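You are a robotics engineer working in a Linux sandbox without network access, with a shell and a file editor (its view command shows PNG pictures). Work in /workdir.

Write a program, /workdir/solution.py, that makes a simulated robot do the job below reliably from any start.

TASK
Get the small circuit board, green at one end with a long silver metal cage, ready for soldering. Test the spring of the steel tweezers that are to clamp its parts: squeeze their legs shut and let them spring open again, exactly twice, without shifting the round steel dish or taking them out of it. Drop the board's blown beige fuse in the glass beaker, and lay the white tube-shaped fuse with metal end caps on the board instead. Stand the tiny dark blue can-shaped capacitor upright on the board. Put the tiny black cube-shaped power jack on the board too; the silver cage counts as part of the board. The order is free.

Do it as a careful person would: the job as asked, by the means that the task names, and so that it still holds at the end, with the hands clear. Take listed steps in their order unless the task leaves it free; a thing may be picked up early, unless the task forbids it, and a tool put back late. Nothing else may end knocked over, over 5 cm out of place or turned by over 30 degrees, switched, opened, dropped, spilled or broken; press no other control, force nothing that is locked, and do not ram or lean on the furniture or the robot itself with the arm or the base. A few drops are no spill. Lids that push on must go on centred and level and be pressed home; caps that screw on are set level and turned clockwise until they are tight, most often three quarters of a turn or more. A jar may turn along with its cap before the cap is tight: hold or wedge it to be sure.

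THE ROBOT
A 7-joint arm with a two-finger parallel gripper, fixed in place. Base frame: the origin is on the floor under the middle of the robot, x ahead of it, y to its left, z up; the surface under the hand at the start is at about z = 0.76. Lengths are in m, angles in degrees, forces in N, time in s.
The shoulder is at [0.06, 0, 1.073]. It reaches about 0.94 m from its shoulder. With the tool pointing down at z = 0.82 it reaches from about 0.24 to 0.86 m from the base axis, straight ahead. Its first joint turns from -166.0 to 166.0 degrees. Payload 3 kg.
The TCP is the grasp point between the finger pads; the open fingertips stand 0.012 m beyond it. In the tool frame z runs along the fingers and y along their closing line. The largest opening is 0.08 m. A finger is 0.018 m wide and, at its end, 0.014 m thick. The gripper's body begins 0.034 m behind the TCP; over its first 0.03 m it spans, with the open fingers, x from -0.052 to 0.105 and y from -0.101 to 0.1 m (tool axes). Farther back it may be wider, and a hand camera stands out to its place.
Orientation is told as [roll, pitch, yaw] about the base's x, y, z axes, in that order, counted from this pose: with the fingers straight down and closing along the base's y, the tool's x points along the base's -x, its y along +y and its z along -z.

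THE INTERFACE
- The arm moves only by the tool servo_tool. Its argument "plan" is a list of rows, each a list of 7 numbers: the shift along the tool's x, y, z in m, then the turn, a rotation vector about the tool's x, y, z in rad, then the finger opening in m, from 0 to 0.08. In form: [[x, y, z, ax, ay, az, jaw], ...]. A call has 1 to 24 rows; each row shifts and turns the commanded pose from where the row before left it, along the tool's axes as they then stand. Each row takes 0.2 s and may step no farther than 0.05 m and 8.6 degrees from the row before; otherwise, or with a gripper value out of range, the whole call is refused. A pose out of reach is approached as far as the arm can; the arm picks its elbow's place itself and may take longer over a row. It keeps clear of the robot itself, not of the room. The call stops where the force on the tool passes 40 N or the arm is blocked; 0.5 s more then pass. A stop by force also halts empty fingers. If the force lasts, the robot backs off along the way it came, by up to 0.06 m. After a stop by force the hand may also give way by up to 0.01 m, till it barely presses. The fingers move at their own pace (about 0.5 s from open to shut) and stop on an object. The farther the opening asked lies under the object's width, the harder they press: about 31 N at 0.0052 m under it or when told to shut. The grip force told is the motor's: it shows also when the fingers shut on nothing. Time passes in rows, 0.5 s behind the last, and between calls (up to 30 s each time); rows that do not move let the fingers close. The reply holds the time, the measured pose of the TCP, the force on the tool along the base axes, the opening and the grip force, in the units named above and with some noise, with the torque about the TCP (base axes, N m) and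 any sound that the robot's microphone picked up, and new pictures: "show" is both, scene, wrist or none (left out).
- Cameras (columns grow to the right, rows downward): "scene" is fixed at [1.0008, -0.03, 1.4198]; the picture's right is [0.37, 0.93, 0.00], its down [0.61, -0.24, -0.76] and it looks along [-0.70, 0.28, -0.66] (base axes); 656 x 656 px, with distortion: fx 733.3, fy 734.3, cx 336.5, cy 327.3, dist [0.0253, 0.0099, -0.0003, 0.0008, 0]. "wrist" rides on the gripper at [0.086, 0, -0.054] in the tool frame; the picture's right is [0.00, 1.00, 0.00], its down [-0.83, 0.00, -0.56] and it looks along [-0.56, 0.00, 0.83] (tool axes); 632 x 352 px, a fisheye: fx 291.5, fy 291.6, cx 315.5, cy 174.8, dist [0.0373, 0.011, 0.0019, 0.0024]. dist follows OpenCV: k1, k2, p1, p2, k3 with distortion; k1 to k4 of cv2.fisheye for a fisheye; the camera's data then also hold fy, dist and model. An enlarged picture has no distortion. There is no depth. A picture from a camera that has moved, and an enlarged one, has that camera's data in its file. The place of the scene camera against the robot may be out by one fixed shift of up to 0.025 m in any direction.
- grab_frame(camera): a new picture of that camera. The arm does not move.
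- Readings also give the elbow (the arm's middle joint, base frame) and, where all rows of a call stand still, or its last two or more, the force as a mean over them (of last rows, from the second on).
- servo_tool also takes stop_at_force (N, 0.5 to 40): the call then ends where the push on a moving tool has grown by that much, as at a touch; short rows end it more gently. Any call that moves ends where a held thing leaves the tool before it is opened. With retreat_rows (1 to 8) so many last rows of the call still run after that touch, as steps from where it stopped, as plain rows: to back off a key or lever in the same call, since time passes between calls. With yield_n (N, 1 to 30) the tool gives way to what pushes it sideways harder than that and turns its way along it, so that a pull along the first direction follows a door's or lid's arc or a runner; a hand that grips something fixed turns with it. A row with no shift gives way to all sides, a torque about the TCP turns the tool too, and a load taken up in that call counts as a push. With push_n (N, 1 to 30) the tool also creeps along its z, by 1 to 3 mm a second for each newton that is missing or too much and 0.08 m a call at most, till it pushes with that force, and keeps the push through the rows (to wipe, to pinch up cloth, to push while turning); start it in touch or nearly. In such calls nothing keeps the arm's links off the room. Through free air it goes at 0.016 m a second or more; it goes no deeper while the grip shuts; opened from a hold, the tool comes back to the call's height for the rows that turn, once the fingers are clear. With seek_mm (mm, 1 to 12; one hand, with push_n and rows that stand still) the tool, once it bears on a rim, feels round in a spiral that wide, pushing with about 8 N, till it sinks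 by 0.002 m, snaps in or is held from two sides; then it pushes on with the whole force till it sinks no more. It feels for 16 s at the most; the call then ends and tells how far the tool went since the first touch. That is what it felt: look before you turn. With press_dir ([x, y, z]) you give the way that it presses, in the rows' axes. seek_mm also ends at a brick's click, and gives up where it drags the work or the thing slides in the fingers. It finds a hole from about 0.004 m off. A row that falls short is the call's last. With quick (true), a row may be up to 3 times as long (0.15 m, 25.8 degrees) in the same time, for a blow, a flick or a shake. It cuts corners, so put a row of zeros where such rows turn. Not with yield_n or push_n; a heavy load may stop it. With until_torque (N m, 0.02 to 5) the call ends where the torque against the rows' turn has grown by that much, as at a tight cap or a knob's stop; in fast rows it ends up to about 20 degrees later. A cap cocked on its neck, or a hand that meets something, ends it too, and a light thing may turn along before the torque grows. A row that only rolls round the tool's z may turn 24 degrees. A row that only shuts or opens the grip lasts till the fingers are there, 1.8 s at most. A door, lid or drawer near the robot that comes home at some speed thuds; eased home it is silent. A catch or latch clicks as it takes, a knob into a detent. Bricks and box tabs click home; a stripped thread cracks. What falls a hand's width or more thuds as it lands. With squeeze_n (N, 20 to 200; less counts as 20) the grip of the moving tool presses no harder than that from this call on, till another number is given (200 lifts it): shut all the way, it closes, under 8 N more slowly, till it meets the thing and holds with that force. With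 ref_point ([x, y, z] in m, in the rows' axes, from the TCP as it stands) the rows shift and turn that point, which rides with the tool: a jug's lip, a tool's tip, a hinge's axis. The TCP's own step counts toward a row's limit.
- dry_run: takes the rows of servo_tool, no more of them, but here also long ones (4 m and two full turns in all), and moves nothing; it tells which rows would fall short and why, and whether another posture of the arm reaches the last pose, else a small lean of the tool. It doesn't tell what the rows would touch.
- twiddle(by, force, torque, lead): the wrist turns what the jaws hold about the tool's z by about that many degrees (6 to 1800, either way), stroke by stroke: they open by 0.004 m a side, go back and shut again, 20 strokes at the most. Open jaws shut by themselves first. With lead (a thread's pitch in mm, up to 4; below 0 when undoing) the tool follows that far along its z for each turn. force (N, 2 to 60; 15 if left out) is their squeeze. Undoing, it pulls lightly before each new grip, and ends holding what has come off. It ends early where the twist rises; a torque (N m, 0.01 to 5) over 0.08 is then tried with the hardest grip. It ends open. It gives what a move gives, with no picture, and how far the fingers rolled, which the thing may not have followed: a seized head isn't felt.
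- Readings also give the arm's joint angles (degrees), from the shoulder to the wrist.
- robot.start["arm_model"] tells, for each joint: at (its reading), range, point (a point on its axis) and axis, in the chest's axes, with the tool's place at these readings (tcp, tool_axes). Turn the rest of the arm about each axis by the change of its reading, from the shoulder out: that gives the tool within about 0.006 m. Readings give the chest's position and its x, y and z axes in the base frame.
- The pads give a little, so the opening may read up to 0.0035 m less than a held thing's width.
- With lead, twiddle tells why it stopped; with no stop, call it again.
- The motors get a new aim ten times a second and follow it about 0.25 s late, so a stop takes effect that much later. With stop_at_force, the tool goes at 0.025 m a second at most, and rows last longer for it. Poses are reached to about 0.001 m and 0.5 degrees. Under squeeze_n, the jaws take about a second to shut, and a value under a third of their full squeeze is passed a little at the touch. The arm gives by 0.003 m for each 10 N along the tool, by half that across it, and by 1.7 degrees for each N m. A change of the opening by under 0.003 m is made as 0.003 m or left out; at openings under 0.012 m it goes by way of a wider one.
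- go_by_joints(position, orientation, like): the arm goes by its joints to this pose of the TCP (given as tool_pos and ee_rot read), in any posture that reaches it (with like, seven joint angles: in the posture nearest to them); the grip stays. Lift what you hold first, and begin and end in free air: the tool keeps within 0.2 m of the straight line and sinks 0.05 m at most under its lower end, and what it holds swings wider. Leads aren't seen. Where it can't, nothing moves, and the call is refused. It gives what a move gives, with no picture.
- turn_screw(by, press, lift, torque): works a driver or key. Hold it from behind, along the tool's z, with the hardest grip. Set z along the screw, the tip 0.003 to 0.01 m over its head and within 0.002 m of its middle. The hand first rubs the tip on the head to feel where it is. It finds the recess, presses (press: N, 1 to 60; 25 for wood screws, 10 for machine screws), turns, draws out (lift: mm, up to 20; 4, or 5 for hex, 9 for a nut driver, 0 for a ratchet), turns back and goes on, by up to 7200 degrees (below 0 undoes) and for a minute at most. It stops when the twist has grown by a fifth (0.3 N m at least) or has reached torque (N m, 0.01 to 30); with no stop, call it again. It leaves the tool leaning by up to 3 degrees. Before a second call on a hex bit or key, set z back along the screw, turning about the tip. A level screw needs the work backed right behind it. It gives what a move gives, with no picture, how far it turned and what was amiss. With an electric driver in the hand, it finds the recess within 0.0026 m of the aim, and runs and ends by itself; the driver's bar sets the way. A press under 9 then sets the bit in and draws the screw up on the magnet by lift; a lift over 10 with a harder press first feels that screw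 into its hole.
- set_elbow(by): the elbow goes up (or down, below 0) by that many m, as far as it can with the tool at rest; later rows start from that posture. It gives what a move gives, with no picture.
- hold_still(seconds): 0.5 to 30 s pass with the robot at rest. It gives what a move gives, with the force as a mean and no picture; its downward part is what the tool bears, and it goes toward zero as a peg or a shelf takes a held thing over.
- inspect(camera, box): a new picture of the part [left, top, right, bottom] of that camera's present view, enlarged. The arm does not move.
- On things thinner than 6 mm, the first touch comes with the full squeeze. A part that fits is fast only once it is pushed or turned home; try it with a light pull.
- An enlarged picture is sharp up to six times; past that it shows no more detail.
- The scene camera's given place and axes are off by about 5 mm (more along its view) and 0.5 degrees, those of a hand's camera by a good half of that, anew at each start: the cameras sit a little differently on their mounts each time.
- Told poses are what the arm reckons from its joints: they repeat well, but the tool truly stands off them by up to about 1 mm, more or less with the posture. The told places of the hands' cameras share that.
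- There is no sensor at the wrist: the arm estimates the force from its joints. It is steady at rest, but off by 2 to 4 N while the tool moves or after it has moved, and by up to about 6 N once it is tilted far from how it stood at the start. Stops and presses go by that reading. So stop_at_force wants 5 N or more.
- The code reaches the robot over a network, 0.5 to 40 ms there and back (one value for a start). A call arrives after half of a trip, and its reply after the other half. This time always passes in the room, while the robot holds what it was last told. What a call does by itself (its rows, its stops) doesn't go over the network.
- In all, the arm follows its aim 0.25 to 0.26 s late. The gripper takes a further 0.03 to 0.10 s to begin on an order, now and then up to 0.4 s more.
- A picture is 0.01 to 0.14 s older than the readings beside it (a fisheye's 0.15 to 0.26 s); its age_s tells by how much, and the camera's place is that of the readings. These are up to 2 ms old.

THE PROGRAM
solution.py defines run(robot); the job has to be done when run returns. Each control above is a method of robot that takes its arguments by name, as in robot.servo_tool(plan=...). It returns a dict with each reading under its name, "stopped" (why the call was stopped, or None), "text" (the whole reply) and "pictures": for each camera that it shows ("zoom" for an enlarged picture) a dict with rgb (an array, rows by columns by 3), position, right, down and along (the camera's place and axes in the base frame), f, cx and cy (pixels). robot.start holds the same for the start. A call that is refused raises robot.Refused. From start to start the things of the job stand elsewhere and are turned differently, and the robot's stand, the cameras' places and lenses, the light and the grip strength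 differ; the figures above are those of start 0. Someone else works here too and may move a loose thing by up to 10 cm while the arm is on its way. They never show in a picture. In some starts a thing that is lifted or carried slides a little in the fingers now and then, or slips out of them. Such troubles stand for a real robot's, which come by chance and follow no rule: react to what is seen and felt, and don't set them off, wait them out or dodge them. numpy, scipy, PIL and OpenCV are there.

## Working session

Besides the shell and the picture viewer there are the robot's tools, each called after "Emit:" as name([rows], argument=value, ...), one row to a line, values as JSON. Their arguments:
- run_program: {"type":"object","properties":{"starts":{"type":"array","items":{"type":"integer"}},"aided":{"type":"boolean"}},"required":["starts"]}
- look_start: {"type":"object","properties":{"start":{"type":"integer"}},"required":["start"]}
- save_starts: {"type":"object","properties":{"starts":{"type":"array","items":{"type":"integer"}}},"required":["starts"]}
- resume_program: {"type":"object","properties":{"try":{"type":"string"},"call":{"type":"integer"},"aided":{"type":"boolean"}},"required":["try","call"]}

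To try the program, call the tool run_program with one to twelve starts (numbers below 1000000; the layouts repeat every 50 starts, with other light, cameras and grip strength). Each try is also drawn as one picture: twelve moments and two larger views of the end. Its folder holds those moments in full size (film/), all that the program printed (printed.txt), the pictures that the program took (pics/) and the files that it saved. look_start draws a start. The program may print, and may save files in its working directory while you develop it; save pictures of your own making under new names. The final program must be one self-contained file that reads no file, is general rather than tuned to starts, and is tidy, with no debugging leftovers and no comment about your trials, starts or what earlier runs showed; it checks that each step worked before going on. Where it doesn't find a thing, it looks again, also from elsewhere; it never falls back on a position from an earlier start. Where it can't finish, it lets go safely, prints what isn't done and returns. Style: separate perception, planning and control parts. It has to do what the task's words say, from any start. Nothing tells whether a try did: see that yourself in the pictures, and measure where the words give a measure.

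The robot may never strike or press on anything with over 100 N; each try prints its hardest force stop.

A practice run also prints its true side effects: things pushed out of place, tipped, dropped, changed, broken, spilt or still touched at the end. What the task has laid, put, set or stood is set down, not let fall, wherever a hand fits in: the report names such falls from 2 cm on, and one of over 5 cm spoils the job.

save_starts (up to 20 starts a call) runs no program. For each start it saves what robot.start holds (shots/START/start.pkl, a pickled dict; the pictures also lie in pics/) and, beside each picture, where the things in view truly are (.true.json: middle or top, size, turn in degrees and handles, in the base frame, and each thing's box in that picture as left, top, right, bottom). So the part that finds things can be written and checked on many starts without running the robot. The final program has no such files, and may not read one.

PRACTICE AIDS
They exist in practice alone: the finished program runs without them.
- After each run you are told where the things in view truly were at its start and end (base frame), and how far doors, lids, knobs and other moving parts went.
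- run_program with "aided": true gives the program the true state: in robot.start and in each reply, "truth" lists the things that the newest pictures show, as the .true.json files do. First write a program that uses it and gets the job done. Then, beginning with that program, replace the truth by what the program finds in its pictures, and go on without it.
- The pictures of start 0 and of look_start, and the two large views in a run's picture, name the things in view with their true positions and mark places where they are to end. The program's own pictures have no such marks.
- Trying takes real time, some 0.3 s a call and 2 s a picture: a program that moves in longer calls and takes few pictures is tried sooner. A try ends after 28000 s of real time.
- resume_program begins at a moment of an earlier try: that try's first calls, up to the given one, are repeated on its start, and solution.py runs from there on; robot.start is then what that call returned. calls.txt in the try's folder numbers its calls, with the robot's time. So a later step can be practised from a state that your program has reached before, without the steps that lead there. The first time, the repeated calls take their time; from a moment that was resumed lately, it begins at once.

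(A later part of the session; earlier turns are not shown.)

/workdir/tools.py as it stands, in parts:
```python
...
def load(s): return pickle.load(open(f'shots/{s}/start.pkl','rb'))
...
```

Emit:
run_program(starts=[55,56,57,58,59,61,62,64,66,67,68,69])

```text
start 55: the program ran to its end; ended at 555 s after 292 calls; force stops 0; side effects: none; picture: runs/014_start55/film.png
truly, at the start (base frame, m): tweezers leg middle [0.648, 0.122, 0.778], turned to -0.0 degrees (shut 0.0, open 5.0); beige ceramic fuse middle [0.435, 0.371, 0.769], turned -45.0 degrees; small glass beaker middle [0.457, 0.207, 0.788], turned 128.0 degrees; blue capacitor middle [0.572, 0.304, 0.77], turned -98.0 degrees; card slot board middle [0.449, 0.357, 0.763], turned -45.0 degrees; white ceramic fuse middle [0.552, 0.34, 0.763], turned 25.0 degrees; spare power jack middle [0.434, 0.262, 0.765], turned -105.0 degrees
truly, at the end (base frame, m): tweezers leg middle [0.648, 0.123, 0.778], turned to -0.0 degrees (shut 0.0, open 5.0); beige ceramic fuse middle [0.458, 0.208, 0.772], turned 34.0 degrees; small glass beaker middle [0.457, 0.207, 0.788], turned 128.0 degrees; blue capacitor middle [0.45, 0.353, 0.776], turned -173.0 degrees; card slot board middle [0.449, 0.357, 0.763], turned -45.0 degrees; white ceramic fuse middle [0.43, 0.372, 0.769], turned -45.0 degrees; spare power jack middle [0.411, 0.392, 0.771], turned 135.0 degrees; coin cell middle [0.421, 0.499, 0.762], turned -45.0 degrees; blue penlight cell middle [0.491, 0.485, 0.767], turned 35.0 degrees; grey penlight cell middle [0.541, 0.435, 0.767], turned 49.0 degrees; spare processor chip middle [0.435, 0.548, 0.762], turned -39.0 degrees
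truly, parts that move: tweezers leg turns from 0 (shut) to 5 (open) degrees: -0 at the start, -0 to 5.3 on the way, -0 at the end; supply volts knob turns from 0 (shut) to 270 (open) degrees: 0 at the start, 0 to 0 on the way, 0 at the end; supply current limit knob turns from 0 (shut) to 270 (open) degrees: 0 at the start, 0 to 0 on the way, 0 at the end; supply power switch turns from 0 (shut) to 40 (open) degrees: -0 at the start, -0 to -0 on the way, -0 at the end; top left parts cabinet drawer slides from 0 (shut) to 125 (open) mm: 0 at the start, 0 to 0 on the way, 0 at the end; solder station heat knob turns from 0 (shut) to 180 (open) degrees: 0 at the start, 0 to 0 on the way, 0 at the end
The board is ready for soldering.

start 56: the program ran to its end; ended at 569 s after 292 calls; force stops 0; side effects: none; picture: runs/014_start56/film.png
truly, at the start (base frame, m): tweezers leg middle [0.658, 0.112, 0.778], turned to -0.0 degrees (shut 0.0, open 5.0); beige ceramic fuse middle [0.445, 0.361, 0.769], turned -45.0 degrees; small glass beaker middle [0.363, 0.49, 0.788], turned 26.0 degrees; blue capacitor middle [0.598, 0.397, 0.77], turned -102.0 degrees; card slot board middle [0.46, 0.346, 0.763], turned -45.0 degrees; white ceramic fuse middle [0.718, 0.344, 0.763], turned 93.0 degrees; spare power jack middle [0.349, 0.226, 0.765], turned -150.0 degrees; coin cell middle [0.431, 0.488, 0.762], turned -45.0 degrees; spare processor chip middle [0.445, 0.537, 0.762], turned -39.0 degrees; blue penlight cell middle [0.502, 0.474, 0.767], turned 35.0 degrees; black test probe middle [0.238, 0.746, 0.765], turned -136.0 degrees; soldering iron cord middle [0.528, 0.599, 0.766]; grey penlight cell middle [0.552, 0.424, 0.767], turned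 49.0 degrees
truly, at the end (base frame, m): tweezers leg middle [0.658, 0.112, 0.778], turned to -0.0 degrees (shut 0.0, open 5.0); small glass beaker middle [0.363, 0.49, 0.788], turned 26.0 degrees; blue capacitor middle [0.46, 0.341, 0.776], turned 178.0 degrees; card slot board middle [0.46, 0.346, 0.763], turned -45.0 degrees; white ceramic fuse middle [0.441, 0.361, 0.769], turned -45.0 degrees; spare power jack middle [0.422, 0.379, 0.771], turned -45.0 degrees; coin cell middle [0.431, 0.488, 0.762], turned -45.0 degrees; blue penlight cell middle [0.502, 0.474, 0.767], turned 35.0 degrees; grey penlight cell middle [0.552, 0.424, 0.767], turned 49.0 degrees; spare processor chip middle [0.445, 0.537, 0.762], turned -39.0 degrees
truly, parts that move: tweezers leg turns from 0 (shut) to 5 (open) degrees: -0 at the start, -0 to 5.3 on the way, -0 at the end; multimeter dial turns from 0 (shut) to 144 (open) degrees: 0 at the start, 0 to 0 on the way, 0 at the end; brush slider slides from 0 (shut) to 19 (open) mm: 0 at the start, 0 to 0 on the way, 0 at the end; supply volts knob turns from 0 (shut) to 270 (open) degrees: 0 at the start, 0 to 0 on the way, 0 at the end; supply power switch turns from 0 (shut) to 40 (open) degrees: -0 at the start, -0 to -0 on the way, -0 at the end; supply current limit knob turns from 0 (shut) to 270 (open) degrees: 0 at the start, 0 to 0 on the way, 0 at the end; solder station heat knob turns from 0 (shut) to 180 (open) degrees: 0 at the start, 0 to 0 on the way, 0 at the end; top left parts cabinet drawer slides from 0 (shut) to 125 (open) mm: 0 at the start, 0 to 0 on the way, 0 at the end
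The board is ready for soldering.

start 57: the program ran to its end; ended at 555 s after 292 calls; force stops 0; side effects: none; picture: runs/014_start57/film.png
truly, at the start (base frame, m): tweezers leg middle [0.502, -0.287, 0.778], turned to -0.0 degrees (shut 0.0, open 5.0); beige ceramic fuse middle [0.528, 0.04, 0.769], turned -90.0 degrees; small glass beaker middle [0.447, -0.005, 0.788], turned -45.0 degrees; blue capacitor middle [0.639, -0.141, 0.77], turned -95.0 degrees; card slot board middle [0.528, 0.02, 0.763], turned -90.0 degrees; white ceramic fuse middle [0.713, -0.263, 0.763], turned -54.0 degrees; spare power jack middle [0.453, -0.155, 0.765], turned -21.0 degrees; coin cell middle [0.608, 0.14, 0.762], turned -90.0 degrees; blue penlight cell middle [0.648, 0.08, 0.767], turned -10.0 degrees; grey penlight cell middle [0.648, 0.01, 0.767], turned 4.0 degrees; spare processor chip middle [0.653, 0.165, 0.762], turned -84.0 degrees; soldering iron cord middle [0.797, 0.0, 0.766]; black test probe middle [0.696, 0.309, 0.765], turned 179.0 degrees; red test probe middle [0.696, 0.344, 0.765], turned 179.0 degrees; power resistor middle [0.648, -0.23, 0.765], turned -80.0 degrees; black test lead middle [0.545, 0.409, 0.767]
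truly, at the end (base frame, m): tweezers leg middle [0.503, -0.287, 0.778], turned to -0.0 degrees (shut 0.0, open 5.0); beige ceramic fuse middle [0.449, -0.006, 0.772], turned -179.0 degrees; small glass beaker middle [0.447, -0.005, 0.788], turned -45.0 degrees; blue capacitor middle [0.533, 0.013, 0.776], turned -115.0 degrees; card slot board middle [0.527, 0.02, 0.763], turned -90.0 degrees; white ceramic fuse middle [0.529, 0.047, 0.769], turned 102.0 degrees; spare power jack middle [0.525, 0.071, 0.771], turned 0.0 degrees; coin cell middle [0.608, 0.14, 0.762], turned -90.0 degrees; grey penlight cell middle [0.648, 0.01, 0.767], turned 4.0 degrees; blue penlight cell middle [0.648, 0.08, 0.767], turned -10.0 degrees; spare processor chip middle [0.653, 0.165, 0.762], turned -84.0 degrees
truly, parts that move: tweezers leg turns from 0 (shut) to 5 (open) degrees: -0 at the start, -0 to 5.3 on the way, -0 at the end; multimeter dial turns from 0 (shut) to 144 (open) degrees: 0 at the start, 0 to 0 on the way, 0 at the end; brush slider slides from 0 (shut) to 19 (open) mm: 0 at the start, 0 to 0 on the way, 0 at the end; supply volts knob turns from 0 (shut) to 270 (open) degrees: 0 at the start, 0 to 0 on the way, 0 at the end; solder station heat knob turns from 0 (shut) to 180 (open) degrees: 0 at the start, 0 to 0 on the way, 0 at the end; supply power switch turns from 0 (shut) to 40 (open) degrees: -0 at the start, -0 to -0 on the way, -0 at the end; supply current limit knob turns from 0 (shut) to 270 (open) degrees: 0 at the start, 0 to 0 on the way, 0 at the end; top left parts cabinet drawer slides from 0 (shut) to 125 (open) mm: 0 at the start, 0 to 0 on the way, 0 at the end
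The board is ready for soldering.

start 58: the program ran to its end; ended at 623 s after 330 calls; force stops 0; side effects: none; picture: runs/014_start58/film.png
truly, at the start (base frame, m): tweezers leg middle [0.744, 0.097, 0.778], turned to -0.0 degrees (shut 0.0, open 5.0); beige ceramic fuse middle [0.531, 0.346, 0.769], turned -45.0 degrees; small glass beaker middle [0.376, 0.364, 0.788], turned -21.0 degrees; blue capacitor middle [0.711, 0.301, 0.77], turned -22.0 degrees; card slot board middle [0.545, 0.332, 0.763], turned -45.0 degrees; white ceramic fuse middle [0.823, 0.16, 0.763], turned -55.0 degrees; spare power jack middle [0.628, 0.217, 0.765], turned -88.0 degrees
truly, at the end (base frame, m): tweezers leg middle [0.744, 0.097, 0.778], turned to -0.0 degrees (shut 0.0, open 5.0); beige ceramic fuse middle [0.37, 0.369, 0.772], turned 44.0 degrees; small glass beaker middle [0.376, 0.364, 0.788], turned -21.0 degrees; blue capacitor middle [0.546, 0.326, 0.776], turned -92.0 degrees; card slot board middle [0.545, 0.332, 0.763], turned -45.0 degrees; white ceramic fuse middle [0.527, 0.345, 0.769], turned -45.0 degrees; spare power jack middle [0.506, 0.365, 0.771], turned -135.0 degrees; coin cell middle [0.517, 0.473, 0.762], turned -45.0 degrees
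truly, parts that move: tweezers leg turns from 0 (shut) to 5 (open) degrees: -0 at the start, -0 to 5.3 on the way, -0 at the end; solder station heat knob turns from 0 (shut) to 180 (open) degrees: 0 at the start, 0 to 0 on the way, 0 at the end; supply volts knob turns from 0 (shut) to 270 (open) degrees: 0 at the start, 0 to 0 on the way, 0 at the end; supply current limit knob turns from 0 (shut) to 270 (open) degrees: 0 at the start, 0 to 0 on the way, 0 at the end; supply power switch turns from 0 (shut) to 40 (open) degrees: -0 at the start, -0 to -0 on the way, -0 at the end; top left parts cabinet drawer slides from 0 (shut) to 125 (open) mm: 0 at the start, 0 to 0 on the way, 0 at the end; multimeter dial turns from 0 (shut) to 144 (open) degrees: 0 at the start, 0 to 0 on the way, 0 at the end
Lost sight of the white fuse; looking again.
The board is ready for soldering.

start 59: the program ran to its end; ended at 569 s after 292 calls; force stops 0; side effects: none; picture: runs/014_start59/film.png
truly, at the start (base frame, m): tweezers leg middle [0.559, 0.211, 0.778], turned to -0.0 degrees (shut 0.0, open 5.0); beige ceramic fuse middle [0.346, 0.46, 0.769], turned -45.0 degrees; small glass beaker middle [0.341, 0.307, 0.788], turned -110.0 degrees; blue capacitor middle [0.687, 0.263, 0.77], turned -143.0 degrees; card slot board middle [0.36, 0.446, 0.763], turned -45.0 degrees; white ceramic fuse middle [0.712, 0.376, 0.763], turned -172.0 degrees; spare power jack middle [0.46, 0.393, 0.765], turned 168.0 degrees; coin cell middle [0.331, 0.588, 0.762], turned -45.0 degrees; blue penlight cell middle [0.402, 0.574, 0.767], turned 35.0 degrees; grey penlight cell middle [0.452, 0.524, 0.767], turned 49.0 degrees; spare processor chip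 middle [0.346, 0.637, 0.762], turned -39.0 degrees; black test lead middle [0.096, 0.674, 0.767]; black test probe middle [0.273, 0.71, 0.765], turned -136.0 degrees; red test probe middle [0.249, 0.735, 0.765], turned -136.0 degrees; red test lead plug middle [0.011, 0.683, 0.794], turned -46.0 degrees; black test lead plug middle [-0.002, 0.697, 0.794], turned -46.0 degrees
truly, at the end (base frame, m): tweezers leg middle [0.558, 0.211, 0.778], turned to -0.0 degrees (shut 0.0, open 5.0); beige ceramic fuse middle [0.341, 0.307, 0.772], turned -135.0 degrees; small glass beaker middle [0.341, 0.307, 0.788], turned -110.0 degrees; blue capacitor middle [0.36, 0.442, 0.776], turned -29.0 degrees; card slot board middle [0.36, 0.447, 0.763], turned -45.0 degrees; white ceramic fuse middle [0.341, 0.46, 0.769], turned -45.0 degrees; spare power jack middle [0.321, 0.48, 0.771], turned -135.0 degrees; coin cell middle [0.331, 0.588, 0.762], turned -45.0 degrees; grey penlight cell middle [0.452, 0.524, 0.767], turned 49.0 degrees; blue penlight cell middle [0.402, 0.574, 0.767], turned 35.0 degrees
truly, parts that move: tweezers leg turns from 0 (shut) to 5 (open) degrees: -0 at the start, -0 to 5.3 on the way, -0 at the end; multimeter dial turns from 0 (shut) to 144 (open) degrees: 0 at the start, 0 to 0 on the way, 0 at the end; brush slider slides from 0 (shut) to 19 (open) mm: 0 at the start, 0 to 0 on the way, 0 at the end; solder station heat knob turns from 0 (shut) to 180 (open) degrees: 0 at the start, 0 to 0 on the way, 0 at the end; supply volts knob turns from 0 (shut) to 270 (open) degrees: 0 at the start, 0 to 0 on the way, 0 at the end; supply current limit knob turns from 0 (shut) to 270 (open) degrees: 0 at the start, 0 to 0 on the way, 0 at the end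; supply power switch turns from 0 (shut) to 40 (open) degrees: -0 at the start, -0 to -0 on the way, -0 at the end; middle left parts cabinet drawer slides from 0 (shut) to 125 (open) mm: 0 at the start, 0 to 0 on the way, 0 at the end
The board is ready for soldering.

start 61: the program ran to its end; ended at 560 s after 292 calls; force stops 0; side effects: none; picture: runs/014_start61/film.png
truly, at the start (base frame, m): tweezers leg middle [0.482, 0.288, 0.778], turned to -0.0 degrees (shut 0.0, open 5.0); beige ceramic fuse middle [0.269, 0.537, 0.769], turned -45.0 degrees; small glass beaker middle [0.28, 0.345, 0.788], turned -109.0 degrees; blue capacitor middle [0.494, 0.455, 0.77], turned 112.0 degrees; card slot board middle [0.284, 0.523, 0.763], turned -45.0 degrees; white ceramic fuse middle [0.452, 0.68, 0.763], turned -12.0 degrees; spare power jack middle [0.19, 0.392, 0.765], turned 110.0 degrees; steel tweezers middle [0.488, 0.29, 0.778], turned -47.0 degrees; steel parts dish middle [0.496, 0.282, 0.781], turned -45.0 degrees; power resistor middle [0.545, 0.431, 0.765], turned -35.0 degrees
truly, at the end (base frame, m): tweezers leg middle [0.482, 0.288, 0.778], turned to -0.0 degrees (shut 0.0, open 5.0); beige ceramic fuse middle [0.286, 0.339, 0.772], turned -134.0 degrees; small glass beaker middle [0.28, 0.345, 0.788], turned -109.0 degrees; blue capacitor middle [0.285, 0.517, 0.776], turned -158.0 degrees; card slot board middle [0.283, 0.523, 0.763], turned -45.0 degrees; white ceramic fuse middle [0.266, 0.537, 0.769], turned 135.0 degrees; spare power jack middle [0.246, 0.557, 0.771], turned -135.0 degrees; grey penlight cell middle [0.376, 0.6, 0.767], turned 49.0 degrees; steel tweezers middle [0.488, 0.29, 0.778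], turned -48.0 degrees; coin cell middle [0.255, 0.664, 0.762], turned -45.0 degrees
truly, parts that move: tweezers leg turns from 0 (shut) to 5 (open) degrees: -0 at the start, -0 to 5.3 on the way, -0 at the end; multimeter dial turns from 0 (shut) to 144 (open) degrees: 0 at the start, 0 to 0 on the way, 0 at the end; solder station heat knob turns from 0 (shut) to 180 (open) degrees: 0 at the start, 0 to 0 on the way, 0 at the end; supply volts knob turns from 0 (shut) to 270 (open) degrees: 0 at the start, 0 to 0 on the way, 0 at the end; supply current limit knob turns from 0 (shut) to 270 (open) degrees: 0 at the start, 0 to 0 on the way, 0 at the end; supply power switch turns from 0 (shut) to 40 (open) degrees: -0 at the start, -0 to -0 on the way, -0 at the end
The board is ready for soldering.

start 62: the program ran to its end; ended at 867 s after 450 calls; force stops 0; side effects: none; picture: runs/014_start62/film.png
truly, at the start (base frame, m): tweezers leg middle [0.662, 0.108, 0.778], turned to -0.0 degrees (shut 0.0, open 5.0); beige ceramic fuse middle [0.449, 0.357, 0.769], turned -45.0 degrees; small glass beaker middle [0.283, 0.416, 0.788], turned 73.0 degrees; blue capacitor middle [0.688, 0.421, 0.77], turned -168.0 degrees; card slot board middle [0.463, 0.343, 0.763], turned -45.0 degrees; white ceramic fuse middle [0.781, 0.359, 0.763], turned 148.0 degrees; spare power jack middle [0.526, 0.243, 0.765], turned 81.0 degrees; steel tweezers middle [0.668, 0.111, 0.778], turned -47.0 degrees; steel parts dish middle [0.675, 0.103, 0.781], turned -45.0 degrees; grey penlight cell middle [0.555, 0.421, 0.767], turned 49.0 degrees; coin cell middle [0.435, 0.485, 0.762], turned -45.0 degrees; blue penlight cell middle [0.506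, 0.471, 0.767], turned 35.0 degrees
truly, at the end (base frame, m): tweezers leg middle [0.662, 0.109, 0.778], turned to -0.0 degrees (shut 0.0, open 5.0); beige ceramic fuse middle [0.286, 0.415, 0.772], turned 54.0 degrees; small glass beaker middle [0.283, 0.416, 0.788], turned 73.0 degrees; blue capacitor middle [0.688, 0.421, 0.77], turned -168.0 degrees; card slot board middle [0.463, 0.343, 0.763], turned -45.0 degrees; white ceramic fuse middle [0.443, 0.357, 0.769], turned 131.0 degrees; spare power jack middle [0.425, 0.378, 0.771], turned 46.0 degrees; coin cell middle [0.435, 0.485, 0.762], turned -45.0 degrees; blue penlight cell middle [0.506, 0.471, 0.767], turned 35.0 degrees; grey penlight cell middle [0.555, 0.421, 0.767], turned 49.0 degrees; spare processor chip middle [0.449, 0.534, 0.762], turned -39.0 degrees
truly, parts that move: tweezers leg turns from 0 (shut) to 5 (open) degrees: -0 at the start, -0 to 5.3 on the way, -0 at the end; multimeter dial turns from 0 (shut) to 144 (open) degrees: 0 at the start, 0 to 0 on the way, 0 at the end; brush slider slides from 0 (shut) to 19 (open) mm: 0 at the start, 0 to 0 on the way, 0 at the end; solder station heat knob turns from 0 (shut) to 180 (open) degrees: 0 at the start, 0 to 0 on the way, 0 at the end; supply volts knob turns from 0 (shut) to 270 (open) degrees: 0 at the start, 0 to 0 on the way, 0 at the end; supply current limit knob turns from 0 (shut) to 270 (open) degrees: 0 at the start, 0 to 0 on the way, 0 at the end; supply power switch turns from 0 (shut) to 40 (open) degrees: -0 at the start, -0 to -0 on the way, -0 at the end; top left parts cabinet drawer slides from 0 (shut) to 125 (open) mm: 0 at the start, 0 to 0 on the way, 0 at the end
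Trouble in move_part: the capacitor is nowhere to be seen
Trouble in move_part: the hand has no free way to the capacitor
Trouble in move_part: the hand has no free way to the capacitor
Trouble in move_part: the hand has no free way to the capacitor
Trouble in move_part: the hand has no free way to the capacitor
Trouble in move_part: the hand has no free way to the capacitor
Not done: the capacitor is not in place at the board.

start 64: the program ran to its end; ended at 926 s after 484 calls; force stops 0; side effects: none; picture: runs/014_start64/film.png
truly, at the start (base frame, m): tweezers leg middle [0.629, 0.212, 0.778], turned to -0.0 degrees (shut 0.0, open 5.0); beige ceramic fuse middle [0.416, 0.461, 0.769], turned -45.0 degrees; small glass beaker middle [0.232, 0.506, 0.788], turned 172.0 degrees; blue capacitor middle [0.762, 0.19, 0.77], turned 72.0 degrees; card slot board middle [0.43, 0.447, 0.763], turned -45.0 degrees; white ceramic fuse middle [0.727, 0.381, 0.763], turned -68.0 degrees; spare power jack middle [0.363, 0.398, 0.765], turned -32.0 degrees; steel tweezers middle [0.634, 0.215, 0.778], turned -47.0 degrees; steel parts dish middle [0.642, 0.207, 0.781], turned -45.0 degrees; grey penlight cell middle [0.522, 0.525, 0.767], turned 49.0 degrees; power resistor middle [0.691, 0.355, 0.765], turned -35.0 degrees
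truly, at the end (base frame, m): tweezers leg middle [0.629, 0.212, 0.778], turned to -0.0 degrees (shut 0.0, open 5.0); small glass beaker middle [0.232, 0.506, 0.788], turned 172.0 degrees; blue capacitor middle [0.431, 0.441, 0.776], turned -164.0 degrees; card slot board middle [0.43, 0.447, 0.763], turned -45.0 degrees; white ceramic fuse middle [0.411, 0.461, 0.769], turned -45.0 degrees; spare power jack middle [0.393, 0.482, 0.771], turned 44.0 degrees
truly, parts that move: tweezers leg turns from 0 (shut) to 5 (open) degrees: -0 at the start, -0 to 5.3 on the way, -0 at the end; multimeter dial turns from 0 (shut) to 144 (open) degrees: 0 at the start, 0 to 0 on the way, 0 at the end; brush slider slides from 0 (shut) to 19 (open) mm: 0 at the start, 0 to 0 on the way, 0 at the end; solder station heat knob turns from 0 (shut) to 180 (open) degrees: 0 at the start, 0 to 0 on the way, 0 at the end; supply volts knob turns from 0 (shut) to 270 (open) degrees: 0 at the start, 0 to 0 on the way, 0 at the end; supply current limit knob turns from 0 (shut) to 270 (open) degrees: 0 at the start, 0 to 0 on the way, 0 at the end; supply power switch turns from 0 (shut) to 40 (open) degrees: -0 at the start, -0 to -0 on the way, -0 at the end; top left parts cabinet drawer slides from 0 (shut) to 125 (open) mm: 0 at the start, 0 to 0 on the way, 0 at the end
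Trouble in move_part: the jaws did not close on the white fuse
The board is ready for soldering.

start 66: the program ran to its end; ended at 708 s after 424 calls; force stops 0; side effects: none; picture: runs/014_start66/film.png
truly, at the start (base frame, m): tweezers leg middle [0.566, 0.161, 0.778], turned to -0.0 degrees (shut 0.0, open 5.0); beige ceramic fuse middle [0.353, 0.41, 0.769], turned -45.0 degrees; small glass beaker middle [0.266, 0.484, 0.788], turned -158.0 degrees; blue capacitor middle [0.527, 0.455, 0.77], turned 92.0 degrees; card slot board middle [0.368, 0.396, 0.763], turned -45.0 degrees; white ceramic fuse middle [0.583, 0.523, 0.763], turned 144.0 degrees; spare power jack middle [0.352, 0.241, 0.765], turned 179.0 degrees; coin cell middle [0.339, 0.538, 0.762], turned -45.0 degrees; spare processor chip middle [0.353, 0.587, 0.762], turned -39.0 degrees; blue penlight cell middle [0.41, 0.524, 0.767], turned 35.0 degrees
truly, at the end (base frame, m): tweezers leg middle [0.567, 0.162, 0.778], turned to -0.0 degrees (shut 0.0, open 5.0); beige ceramic fuse middle [0.267, 0.485, 0.772], turned -119.0 degrees; small glass beaker middle [0.266, 0.484, 0.788], turned -158.0 degrees; blue capacitor middle [0.372, 0.389, 0.776], turned -172.0 degrees; card slot board middle [0.368, 0.396, 0.763], turned -45.0 degrees; white ceramic fuse middle [0.35, 0.41, 0.769], turned 103.0 degrees; spare power jack middle [0.334, 0.426, 0.771], turned -135.0 degrees; coin cell middle [0.339, 0.538, 0.762], turned -45.0 degrees; grey penlight cell middle [0.46, 0.474, 0.767], turned 49.0 degrees; blue penlight cell middle [0.41, 0.524, 0.767], turned 35.0 degrees; spare processor chip middle [0.353, 0.587, 0.762], turned -39.0 degrees
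truly, parts that move: tweezers leg turns from 0 (shut) to 5 (open) degrees: -0 at the start, -0 to 5.3 on the way, -0 at the end; multimeter dial turns from 0 (shut) to 144 (open) degrees: 0 at the start, 0 to 0 on the way, 0 at the end; supply volts knob turns from 0 (shut) to 270 (open) degrees: 0 at the start, 0 to 0 on the way, 0 at the end; supply current limit knob turns from 0 (shut) to 270 (open) degrees: 0 at the start, 0 to 0 on the way, 0 at the end; supply power switch turns from 0 (shut) to 40 (open) degrees: -0 at the start, -0 to -0 on the way, -0 at the end; solder station heat knob turns from 0 (shut) to 180 (open) degrees: 0 at the start, 0 to 0 on the way, 0 at the end
Trouble in move_part: the hand has no free way to the capacitor
Trouble in move_part: the hand has no free way to the capacitor
Trouble in move_part: the hand has no free way to the capacitor
Trouble in move_part: the hand has no free way to the capacitor
Trouble in move_part: the hand has no free way to the capacitor
The board is ready for soldering.

start 67: the program crashed; ended at 510 s after 275 calls; force stops 1, the hardest at 40 N; side effects: capacitor tipped; picture: runs/014_start67/film.png
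truly, at the start (base frame, m): tweezers leg middle [0.513, 0.186, 0.778], turned to -0.0 degrees (shut 0.0, open 5.0); beige ceramic fuse middle [0.3, 0.435, 0.769], turned -45.0 degrees; small glass beaker middle [0.271, 0.329, 0.788], turned -150.0 degrees; blue capacitor middle [0.655, 0.374, 0.77], turned -125.0 degrees; card slot board middle [0.314, 0.421, 0.763], turned -45.0 degrees; white ceramic fuse middle [0.564, 0.391, 0.763], turned -12.0 degrees; spare power jack middle [0.348, 0.112, 0.765], turned 118.0 degrees; steel tweezers middle [0.519, 0.188, 0.778], turned -47.0 degrees; steel parts dish middle [0.527, 0.181, 0.781], turned -45.0 degrees; power resistor middle [0.576, 0.329, 0.765], turned -35.0 degrees; supply volts knob middle [0.691, 0.402, 0.826], turned to 0.0 degrees (shut 0.0, open 270.0); grey penlight cell middle [0.407, 0.499, 0.767], turned 49.0 degrees; supply current limit knob middle [0.731, 0.362, 0.826], turned to 0.0 degrees (shut 0.0, open 270.0); supply power switch middle [0.679, 0.408, 0.784], turned to -0.0 degrees (shut 0.0, open 40.0); soldering iron cord middle [0.528, 0.529, 0.766]; blue penlight cell middle [0.357, 0.548, 0.767], turned 35.0 degrees
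truly, at the end (base frame, m): tweezers leg middle [0.513, 0.186, 0.778], turned to -0.0 degrees (shut 0.0, open 5.0); beige ceramic fuse middle [0.271, 0.329, 0.772], turned -136.0 degrees; small glass beaker middle [0.271, 0.329, 0.788], turned -150.0 degrees; blue capacitor middle [0.318, 0.419, 0.771], turned 80.0 degrees; card slot board middle [0.314, 0.421, 0.763], turned -45.0 degrees; white ceramic fuse middle [0.294, 0.434, 0.769], turned 115.0 degrees; spare power jack middle [0.277, 0.454, 0.771], turned -135.0 degrees; coin cell middle [0.286, 0.562, 0.762], turned -45.0 degrees; blue penlight cell middle [0.357, 0.548, 0.767], turned 35.0 degrees; grey penlight cell middle [0.407, 0.499, 0.767], turned 49.0 degrees; spare processor chip middle [0.3, 0.612, 0.762], turned -39.0 degrees; soldering iron cord middle [0.528, 0.529, 0.766]; power resistor middle [0.576, 0.329, 0.765], turned -35.0 degrees; memory module middle [0.413, 0.718, 0.761], turned -37.0 degrees; steel tweezers middle [0.519, 0.188, 0.778], turned -48.0 degrees; solder station heat knob middle [0.497, 0.687, 0.788], turned to 0.0 degrees (shut 0.0, open 180.0)
truly, parts that move: tweezers leg turns from 0 (shut) to 5 (open) degrees: -0 at the start, -0 to 5.3 on the way, -0 at the end; supply volts knob turns from 0 (shut) to 270 (open) degrees: 0 at the start, 0 to 0 on the way, 0 at the end; supply current limit knob turns from 0 (shut) to 270 (open) degrees: 0 at the start, 0 to 0 on the way, 0 at the end; supply power switch turns from 0 (shut) to 40 (open) degrees: -0 at the start, -0 to -0 on the way, -0 at the end; multimeter dial turns from 0 (shut) to 144 (open) degrees: 0 at the start, 0 to 0 on the way, 0 at the end; solder station heat knob turns from 0 (shut) to 180 (open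) degrees: 0 at the start, 0 to 0 on the way, 0 at the end
Traceback (most recent call last):
  File "solution.py", line 1458, in run
    t=_t.time();_run(_Spy(robot));print('real',round(_t.time()-t),'cpu',round(_t.process_time()),'calls',_R[1],file=_LOG,flush=True)
                ~~~~^^^^^^^^^^^^^
  File "solution.py", line 1399, in run
    faults = Job(robot).run()
  File "solution.py", line 1210, in run
    self.attempt(self.check_parts)
    ~~~~~~~~~~~~^^^^^^^^^^^^^^^^^^
  File "solution.py", line 1224, in attempt
    step(*arguments)
    ~~~~^^^^^^^^^^^^
  File "solution.py", line 1383, in check_parts
    self.find(home)
    ~~~~~~~~~^^^^^^
  File "solution.py", line 1268, in find
    self.scout.find(thing, self.left_at.pop(thing, None))
    ~~~~~~~~~~~~~~~^^^^^^^^^^^^^^^^^^^^^^^^^^^^^^^^^^^^^^
  File "solution.py", line 1136, in find
    sighting = self.scan(thing, place, turn)
  File "solution.py", line 1419, in g
    try: r=f(*a,**k)
           ~^^^^^^^^
  File "solution.py", line 1112, in scan
    self.bench.note(thing, sighting, obstacles_around(sighting.pos, close_ups, frames))
                                     ~~~~~~~~~~~~~~~~^^^^^^^^^^^^^^^^^^^^^^^^^^^^^^^^^
  File "solution.py", line 553, in obstacles_around
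    wide = relief(frames, at_height(target, BENCH_Z + 0.09), 0.3, 0.0011, BENCH_Z + 0.28)
  File "solution.py", line 523, in relief
    best = match.argmax(axis=0)
ValueError: attempt to get argmax of an empty sequence

start 68: the program ran to its end; ended at 552 s after 293 calls; force stops 0; side effects: none; picture: runs/014_start68/film.png
truly, at the start (base frame, m): tweezers leg middle [0.717, 0.124, 0.778], turned to -0.0 degrees (shut 0.0, open 5.0); beige ceramic fuse middle [0.504, 0.373, 0.769], turned -45.0 degrees; small glass beaker middle [0.258, 0.373, 0.788], turned -11.0 degrees; blue capacitor middle [0.665, 0.314, 0.77], turned -162.0 degrees; card slot board middle [0.518, 0.359, 0.763], turned -45.0 degrees; white ceramic fuse middle [0.556, 0.549, 0.763], turned 125.0 degrees; spare power jack middle [0.436, 0.261, 0.765], turned -167.0 degrees; steel tweezers middle [0.723, 0.126, 0.778], turned -47.0 degrees; steel parts dish middle [0.73, 0.118, 0.781], turned -45.0 degrees
truly, at the end (base frame, m): tweezers leg middle [0.717, 0.124, 0.778], turned to -0.0 degrees (shut 0.0, open 5.0); beige ceramic fuse middle [0.258, 0.372, 0.772], turned 60.0 degrees; small glass beaker middle [0.258, 0.373, 0.788], turned -11.0 degrees; blue capacitor middle [0.519, 0.353, 0.776], turned 127.0 degrees; card slot board middle [0.518, 0.359, 0.763], turned -45.0 degrees; white ceramic fuse middle [0.5, 0.372, 0.769], turned -45.0 degrees; spare power jack middle [0.48, 0.392, 0.771], turned 135.0 degrees; coin cell middle [0.49, 0.5, 0.762], turned -45.0 degrees
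truly, parts that move: tweezers leg turns from 0 (shut) to 5 (open) degrees: -0 at the start, -0 to 5.3 on the way, -0 at the end; multimeter dial turns from 0 (shut) to 144 (open) degrees: 0 at the start, 0 to 0 on the way, 0 at the end; brush slider slides from 0 (shut) to 19 (open) mm: 0 at the start, 0 to 0 on the way, 0 at the end; solder station heat knob turns from 0 (shut) to 180 (open) degrees: 0 at the start, 0 to 0 on the way, 0 at the end; supply volts knob turns from 0 (shut) to 270 (open) degrees: 0 at the start, 0 to 0 on the way, 0 at the end; supply current limit knob turns from 0 (shut) to 270 (open) degrees: 0 at the start, 0 to 0 on the way, 0 at the end; supply power switch turns from 0 (shut) to 40 (open) degrees: -0 at the start, -0 to -0 on the way, -0 at the end
The board is ready for soldering.

start 69: the program ran to its end; ended at 636 s after 334 calls; force stops 0; side effects: none; picture: runs/014_start69/film.png
truly, at the start (base frame, m): tweezers leg middle [0.566, 0.161, 0.778], turned to -0.0 degrees (shut 0.0, open 5.0); beige ceramic fuse middle [0.353, 0.41, 0.769], turned -45.0 degrees; small glass beaker middle [0.271, 0.496, 0.788], turned 3.0 degrees; blue capacitor middle [0.729, 0.182, 0.77], turned 82.0 degrees; card slot board middle [0.368, 0.396, 0.763], turned -45.0 degrees; white ceramic fuse middle [0.548, 0.41, 0.763], turned 143.0 degrees; spare power jack middle [0.439, 0.135, 0.765], turned -79.0 degrees; steel tweezers middle [0.572, 0.164, 0.778], turned -47.0 degrees; steel parts dish middle [0.58, 0.156, 0.781], turned -45.0 degrees; power resistor middle [0.629, 0.304, 0.765], turned -35.0 degrees; grey penlight cell middle [0.46, 0.474, 0.767], turned 49.0 degrees
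truly, at the end (base frame, m): tweezers leg middle [0.566, 0.161, 0.778], turned to -0.0 degrees (shut 0.0, open 5.0); beige ceramic fuse middle [0.268, 0.498, 0.772], turned -114.0 degrees; small glass beaker middle [0.271, 0.496, 0.788], turned 3.0 degrees; blue capacitor middle [0.368, 0.391, 0.776], turned 168.0 degrees; card slot board middle [0.368, 0.396, 0.763], turned -45.0 degrees; white ceramic fuse middle [0.349, 0.41, 0.769], turned -45.0 degrees; spare power jack middle [0.329, 0.429, 0.771], turned 45.0 degrees; coin cell middle [0.339, 0.538, 0.762], turned -45.0 degrees; grey penlight cell middle [0.46, 0.474, 0.767], turned 49.0 degrees; blue penlight cell middle [0.41, 0.524, 0.767], turned 35.0 degrees; spare processor chip middle [0.353, 0.587, 0.762], turned -39.0 degrees
truly, parts that move: tweezers leg turns from 0 (shut) to 5 (open) degrees: -0 at the start, -0 to 5.3 on the way, -0 at the end; multimeter dial turns from 0 (shut) to 144 (open) degrees: 0 at the start, 0 to 0 on the way, 0 at the end; solder station heat knob turns from 0 (shut) to 180 (open) degrees: 0 at the start, 0 to 0 on the way, 0 at the end; supply volts knob turns from 0 (shut) to 270 (open) degrees: 0 at the start, 0 to 0 on the way, 0 at the end; supply current limit knob turns from 0 (shut) to 270 (open) degrees: 0 at the start, 0 to 0 on the way, 0 at the end; supply power switch turns from 0 (shut) to 40 (open) degrees: -0 at the start, -0 to -0 on the way, -0 at the end; top left parts cabinet drawer slides from 0 (shut) to 125 (open) mm: 0 at the start, 0 to 0 on the way, 0 at the end
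Lost sight of the board; looking again.
Lost sight of the board; looking again.
The board is ready for soldering.
```

```bash
cd /workdir; tail -n 22 runs/014_start67/log.txt | cut -c1-260; echo; grep -n -i "capacitor" runs/014_start62/log.txt | head -16 | cut -c1-130
```

```text
236 scan capacitor [0.6557 0.3751 0.776 ] 0 -> S([0.6553 0.3748 0.776 ] yaw 0.0 sc 0.91)
236 plan_grasps capacitor . -> [M([0.6553 0.3748 0.7798] yaw 55 lean 25 open 0.0240 cost 4.42 0), M([0.6553 0.3748 0.7798] yaw 50 lean 25 open 0.0240 cost 5.08 0)]
238 set_jaws 0.0240 -> 0.0243
   follow S([0.6554 0.3749 0.776 ] yaw 0.0 sc 0.62) d [0.1 0.1]
   follow S([0.6558 0.375  0.776 ] yaw 0.0 sc 0.49) d [0.4 0.1]
243 approach capacitor . -> M([0.6558 0.375  0.7798] yaw 55 lean 25 open 0.0240 cost 4.42 0)
244 lower_onto P([0.6558 0.375  0.7798] 55 25) -> -0.0001
245 set_jaws 0.0000 -> 0.0089
246 pick_up capacitor -> None
246 plan_placings H(capacitor [-0.      0.     -0.0197]) . -> [M([0.3097 0.4217 0.7857] yaw -45 lean 25 open 0.0200 cost 1.89 ), M([0.3125 0.4189 0.7857] yaw -45 lean 25 open 0.0200 cost 1.91 )]
   follow S([0.3136 0.4219 0.766 ] yaw 314.9 sc 0.91) d [-0.3  0.2]
   follow S([0.3136 0.4219 0.766 ] yaw 314.9 sc 0.89) d [0. 0.]
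   follow S([0.3132 0.4218 0.766 ] yaw 314.9 sc 0.87) d [-0.4 -0.1]
254 approach board . -> M([0.3094 0.4219 0.7857] yaw -45 lean 25 open 0.0200 cost 1.89 )
255 servo_tool !! stopped in row 6: the force on the tool changed by as much as was asked; the commanded pose now lies on the row's line, as far along as the tool got [0.3103, 0.4224, 0.791] 0.0089 []
255 lower_onto P([0.3094 0.4219 0.7827] -45 25) -> 0.0083
257 set_jaws 0.0200 -> 0.0199
260 servo_tool !! None [0.2753, 0.4293, 0.9835] 0.0199 ["out of reach, approached as far as the arm can: row 7 (row 7: the arm would meet the robot's body; short by 0.009 m and 5.0 degrees)"]
264 servo_tool !! None [0.2746, 0.4288, 0.9832] 0.0199 ["out of reach, approached as far as the arm can: row 3 (row 3: the arm would meet the robot's body; short by 0.013 m and 6.0 degrees)"]
268 servo_tool !! None [0.2746, 0.4289, 0.9832] 0.0199 ["out of reach, approached as far as the arm can: row 3 (row 3: the arm would meet the robot's body; short by 0.01 m and 6.0 degrees)"]
272 servo_tool !! None [0.2746, 0.4289, 0.9832] 0.0199 ["out of reach, approached as far as the arm can: row 3 (row 3: the arm would meet the robot's body; short by 0.013 m and 6.0 degrees)"]
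275 scan RAISED ValueError('attempt to get argmax of an empty sequence')

84:229 hints capacitor [., .] -> []
85:247 hints capacitor [., .] -> []
87:292 hints capacitor [., .] -> [[-0.2229  0.9301  0.776 ], [-0.0831  0.8271  0.776 ]]
90:   recognise capacitor S([-0.218   0.9334  0.776 ] yaw -0.0 sc 0.37)
91:299 scan capacitor [-0.2229  0.9301  0.776 ] 70 -> None
92:   recognise capacitor S([-0.0655  0.8487  0.776 ] yaw -0.0 sc 0.43)
93:304 scan capacitor [-0.0831  0.8271  0.776 ] 70 -> None
94:   recognise capacitor S([-0.0343  0.3018  0.776 ] yaw -0.0 sc 0.00)
95:309 scan capacitor [-0.0581  0.2807  0.776 ] 70 -> None
97:   recognise capacitor S([0.0281 0.8545 0.776 ] yaw -0.0 sc 0.36)
98:315 scan capacitor [0.0067 0.8651 0.776 ] 70 -> None
108:352 is_in_place capacitor -> False
109:352 hints capacitor [., .] -> [[-0.2229  0.9301  0.776 ], [-0.0831  0.8271  0.776 ]]
110:   recognise capacitor S([-0.2257  0.9275  0.776 ] yaw 0.0 sc 0.63)
111:   recognise capacitor S([-0.2255  0.928   0.776 ] yaw 0.0 sc 0.64)
112:365 scan capacitor [-0.2229  0.9301  0.776 ] 0 -> S([-0.2255  0.928   0.776 ] yaw 0.0 sc 0.64)
```

```bash
cd /workdir && grep -h '!!' runs/014_start*/log.txt | grep -v -e "heard: click" -e "as much as was asked" | cut -c1-200 | head -20; echo; grep -n -E "white fuse|!!" runs/014_start67/log.txt | sed -n '3,14p' | cut -c1-190
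```

```text
258 servo_tool !! None [-0.177, 0.3895, 1.066] 0.0212 ["out of reach, approached as far as the arm can: row 8 (row 8: the arm would meet the robot's body; short by 0.01 m and 1.0 degrees)"]
293 servo_tool !! None [0.0774, 0.7792, 1.0658] 0.0212 ['out of reach, approached as far as the arm can: row 18 (row 18: the arm is stretched; short by 0.007 m and 0.0 degrees)']
297 servo_tool !! None [0.1134, 0.7771, 1.0659] 0.0212 ['out of reach, approached as far as the arm can: row 8 (row 8: the arm is stretched; short by 0.015 m and 0.0 degrees)']
310 servo_tool !! None [0.2952, 0.7423, 1.0641] 0.0212 ['out of reach, approached as far as the arm can: row 18 (row 18: the arm is stretched; short by 0.015 m and 0.0 degrees)']
225 servo_tool !! None [0.4795, 0.4629, 1.0661] 0.0211 ['out of reach, approached as far as the arm can: row 3 (row 3: joint 1 at its end (1 is at the shoulder); short by 0.008 m and 0.0 degrees)']
232 dry_run !! None None None ['would fall short: row 2, 3, 4 (row 2: joint 1 at its end (1 is at the shoulder); short by 0.016 m and 0.0 degrees; another posture of the arm reaches the last pose)']
233 dry_run !! None None None ['would fall short: row 2, 3, 4 (row 2: joint 1 at its end (1 is at the shoulder); short by 0.016 m and 1.0 degrees; another posture of the arm reaches the last pose)']
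234 dry_run !! None None None ['would fall short: row 2, 3, 4 (row 2: joint 1 at its end (1 is at the shoulder); short by 0.016 m and 1.0 degrees; another posture of the arm reaches the last pose)']
235 dry_run !! None None None ['would fall short: row 2, 3, 4 (row 2: joint 1 at its end (1 is at the shoulder); short by 0.016 m and 1.0 degrees; another posture of the arm reaches the last pose)']
236 dry_run !! None None None ['would fall short: row 2, 3, 4 (row 2: joint 1 at its end (1 is at the shoulder); short by 0.016 m and 1.0 degrees; another posture of the arm reaches the last pose)']
237 dry_run !! None None None ['would fall short: row 2, 3, 4 (row 2: joint 1 at its end (1 is at the shoulder); short by 0.016 m and 2.0 degrees; another posture of the arm reaches the last pose)']
244 servo_tool !! None [0.4785, 0.4625, 1.0653] 0.0211 ['out of reach, approached as far as the arm can: row 3 (row 3: joint 1 at its end (1 is at the shoulder); short by 0.008 m and 0.0 degrees)']
251 dry_run !! None None None ['would fall short: row 2, 3, 4 (row 2: joint 1 at its end (1 is at the shoulder); short by 0.013 m and 0.0 degrees; another posture of the arm reaches the last pose)']
252 dry_run !! None None None ['would fall short: row 2, 3, 4 (row 2: joint 1 at its end (1 is at the shoulder); short by 0.013 m and 0.0 degrees; another posture of the arm reaches the last pose)']
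253 dry_run !! None None None ['would fall short: row 2, 3, 4 (row 2: joint 1 at its end (1 is at the shoulder); short by 0.013 m and 1.0 degrees; another posture of the arm reaches the last pose)']
254 dry_run !! None None None ['would fall short: row 2, 3, 4 (row 2: joint 1 at its end (1 is at the shoulder); short by 0.013 m and 1.0 degrees; another posture of the arm reaches the last pose)']
255 dry_run !! None None None ['would fall short: row 2, 3, 4 (row 2: joint 1 at its end (1 is at the shoulder); short by 0.017 m and 2.0 degrees; another posture of the arm reaches the last pose)']
256 dry_run !! None None None ['would fall short: row 2, 3, 4 (row 2: joint 1 at its end (1 is at the shoulder); short by 0.017 m and 2.0 degrees; another posture of the arm reaches the last pose)']
263 servo_tool !! None [0.4783, 0.4625, 1.0667] 0.0211 ['out of reach, approached as far as the arm can: row 3 (row 3: joint 1 at its end (1 is at the shoulder); short by 0.008 m and 0.0 degrees)']
270 dry_run !! None None None ['would fall short: row 2, 3, 4 (row 2: joint 1 at its end (1 is at the shoulder); short by 0.016 m and 0.0 degrees; another posture of the arm reaches the last pose)']

43:148 hints white fuse [., .] -> [[0.5649 0.392  0.7632], [0.3483 0.5418 0.7632]]
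44:160 scan white fuse [0.5649 0.392  0.7632] 0 -> S([0.5647 0.3916 0.7632] yaw 167.9 sc 0.87)
45:160 plan_grasps white fuse . -> [M([0.5647 0.3916 0.773 ] yaw -12 lean 0 open 0.0204 cost 0.23 90), M([0.5647 0.3916 0.773 ] yaw -7 lean 0 open 0.0225 cost 0.42 90)]
49:167 approach white fuse . -> M([0.5645 0.3909 0.773 ] yaw -12 lean 0 open 0.0204 cost 0.23 90)
52:170 pick_up white fuse -> None
53:170 plan_placings H(white fuse [ 0.      0.     -0.0132]) . -> [M([0.2965 0.436  0.7792] yaw 120 lean 0 open 0.0163 cost 0.65 ), M([0.2965 0.436  0.7792] yaw 105 lean 0 open 0.0163 cost 1
58:179 servo_tool !! stopped in row 7: the force on the tool changed by as much as was asked; the commanded pose now lies on the row's line, as far along as the tool got [0.2959, 0.4355, 0.7
69:205 servo_tool !! stopped in row 1: the force on the tool passed its limit at 40 N (the readings are from after the stop); the commanded pose is now the measured one [0.3484, 0.1127, 0.77
77:215 servo_tool !! stopped in row 7: the force on the tool changed by as much as was asked; the commanded pose now lies on the row's line, as far along as the tool got [0.2761, 0.4549, 0.7
97:255 servo_tool !! stopped in row 6: the force on the tool changed by as much as was asked; the commanded pose now lies on the row's line, as far along as the tool got [0.3103, 0.4224, 0.7
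100:260 servo_tool !! None [0.2753, 0.4293, 0.9835] 0.0199 ["out of reach, approached as far as the arm can: row 7 (row 7: the arm would meet the robot's body; short by 0.009 m and 5.0 degre
101:264 servo_tool !! None [0.2746, 0.4288, 0.9832] 0.0199 ["out of reach, approached as far as the arm can: row 3 (row 3: the arm would meet the robot's body; short by 0.013 m and 6.0 degre
```

```bash
cd /workdir && cat > solution.py <<'EOF'
def run(robot):
    print(robot.start['joint angles'] if 'joint angles' in robot.start else [(k,v) for k,v in robot.start.items() if 'joint' in k],robot.start['elbow'],robot.start['tool_pos'],robot.start['ee_rot'])
EOF
python - <<'EOF'
import pickle
s=pickle.load(open('/workdir/shots/0/start.pkl','rb'));print(list(s));print([(j['at'],j['range']) for j in s['arm_model']['joints']] if 'joints' in s['arm_model'] else s['arm_model'])
EOF
ls runs/014_start67/film
```

```text
['stopped', 'text', 'clock', 'tool_pos', 'ee_rot', 'wrist_force', 'moment', 'opening', 'grasp_force', 'joint angles', 'elbow', 'chest position', 'chest axes', 'pictures', 'arm_model']
{'at': [49.49, -20.15, 0.77, 131.17, 0.29, 68.99, 50.11], 'range': [[-164.0, 164.0], [-99.0, 99.0], [-164.0, 164.0], [6.0, 174.0], [-164.0, 164.0], [-33.0, 179.0], [-209.0, 119.0]], 'point': [[0.06, 0.0, 0.0], [0.06, 0.0, 0.0], [-0.0107, -0.0828, 0.2967], [0.0387, -0.0232, 0.3251], [0.2872, 0.2749, 0.2643], [0.2872, 0.2749, 0.2643], [0.3437, 0.3424, 0.1573]], 'axis': [[0.0, 0.0, 1.0], [-0.7603, 0.6495, 0.0], [-0.2238, -0.2619, 0.9388], [-0.7685, 0.6398, -0.0047], [0.5986, 0.7163, -0.3587], [-0.7673, 0.6412, 0.0001], [-0.0002, -0.0001, -1.0]], 'slides': [False, False, False, False, False, False, False], 'tcp': [0.3436, 0.3424, 0.0573], 'tool_axes': [[-1.0, -0.0001, 0.0002], [-0.0001, 1.0, -0.0001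], [-0.0002, -0.0001, -1.0]]}
00_0s.png
01_19s.png
02_70s.png
03_96s.png
04_122s.png
05_168s.png
06_213s.png
07_261s.png
08_309s.png
09_374s.png
10_445s.png
11_510s.png
```

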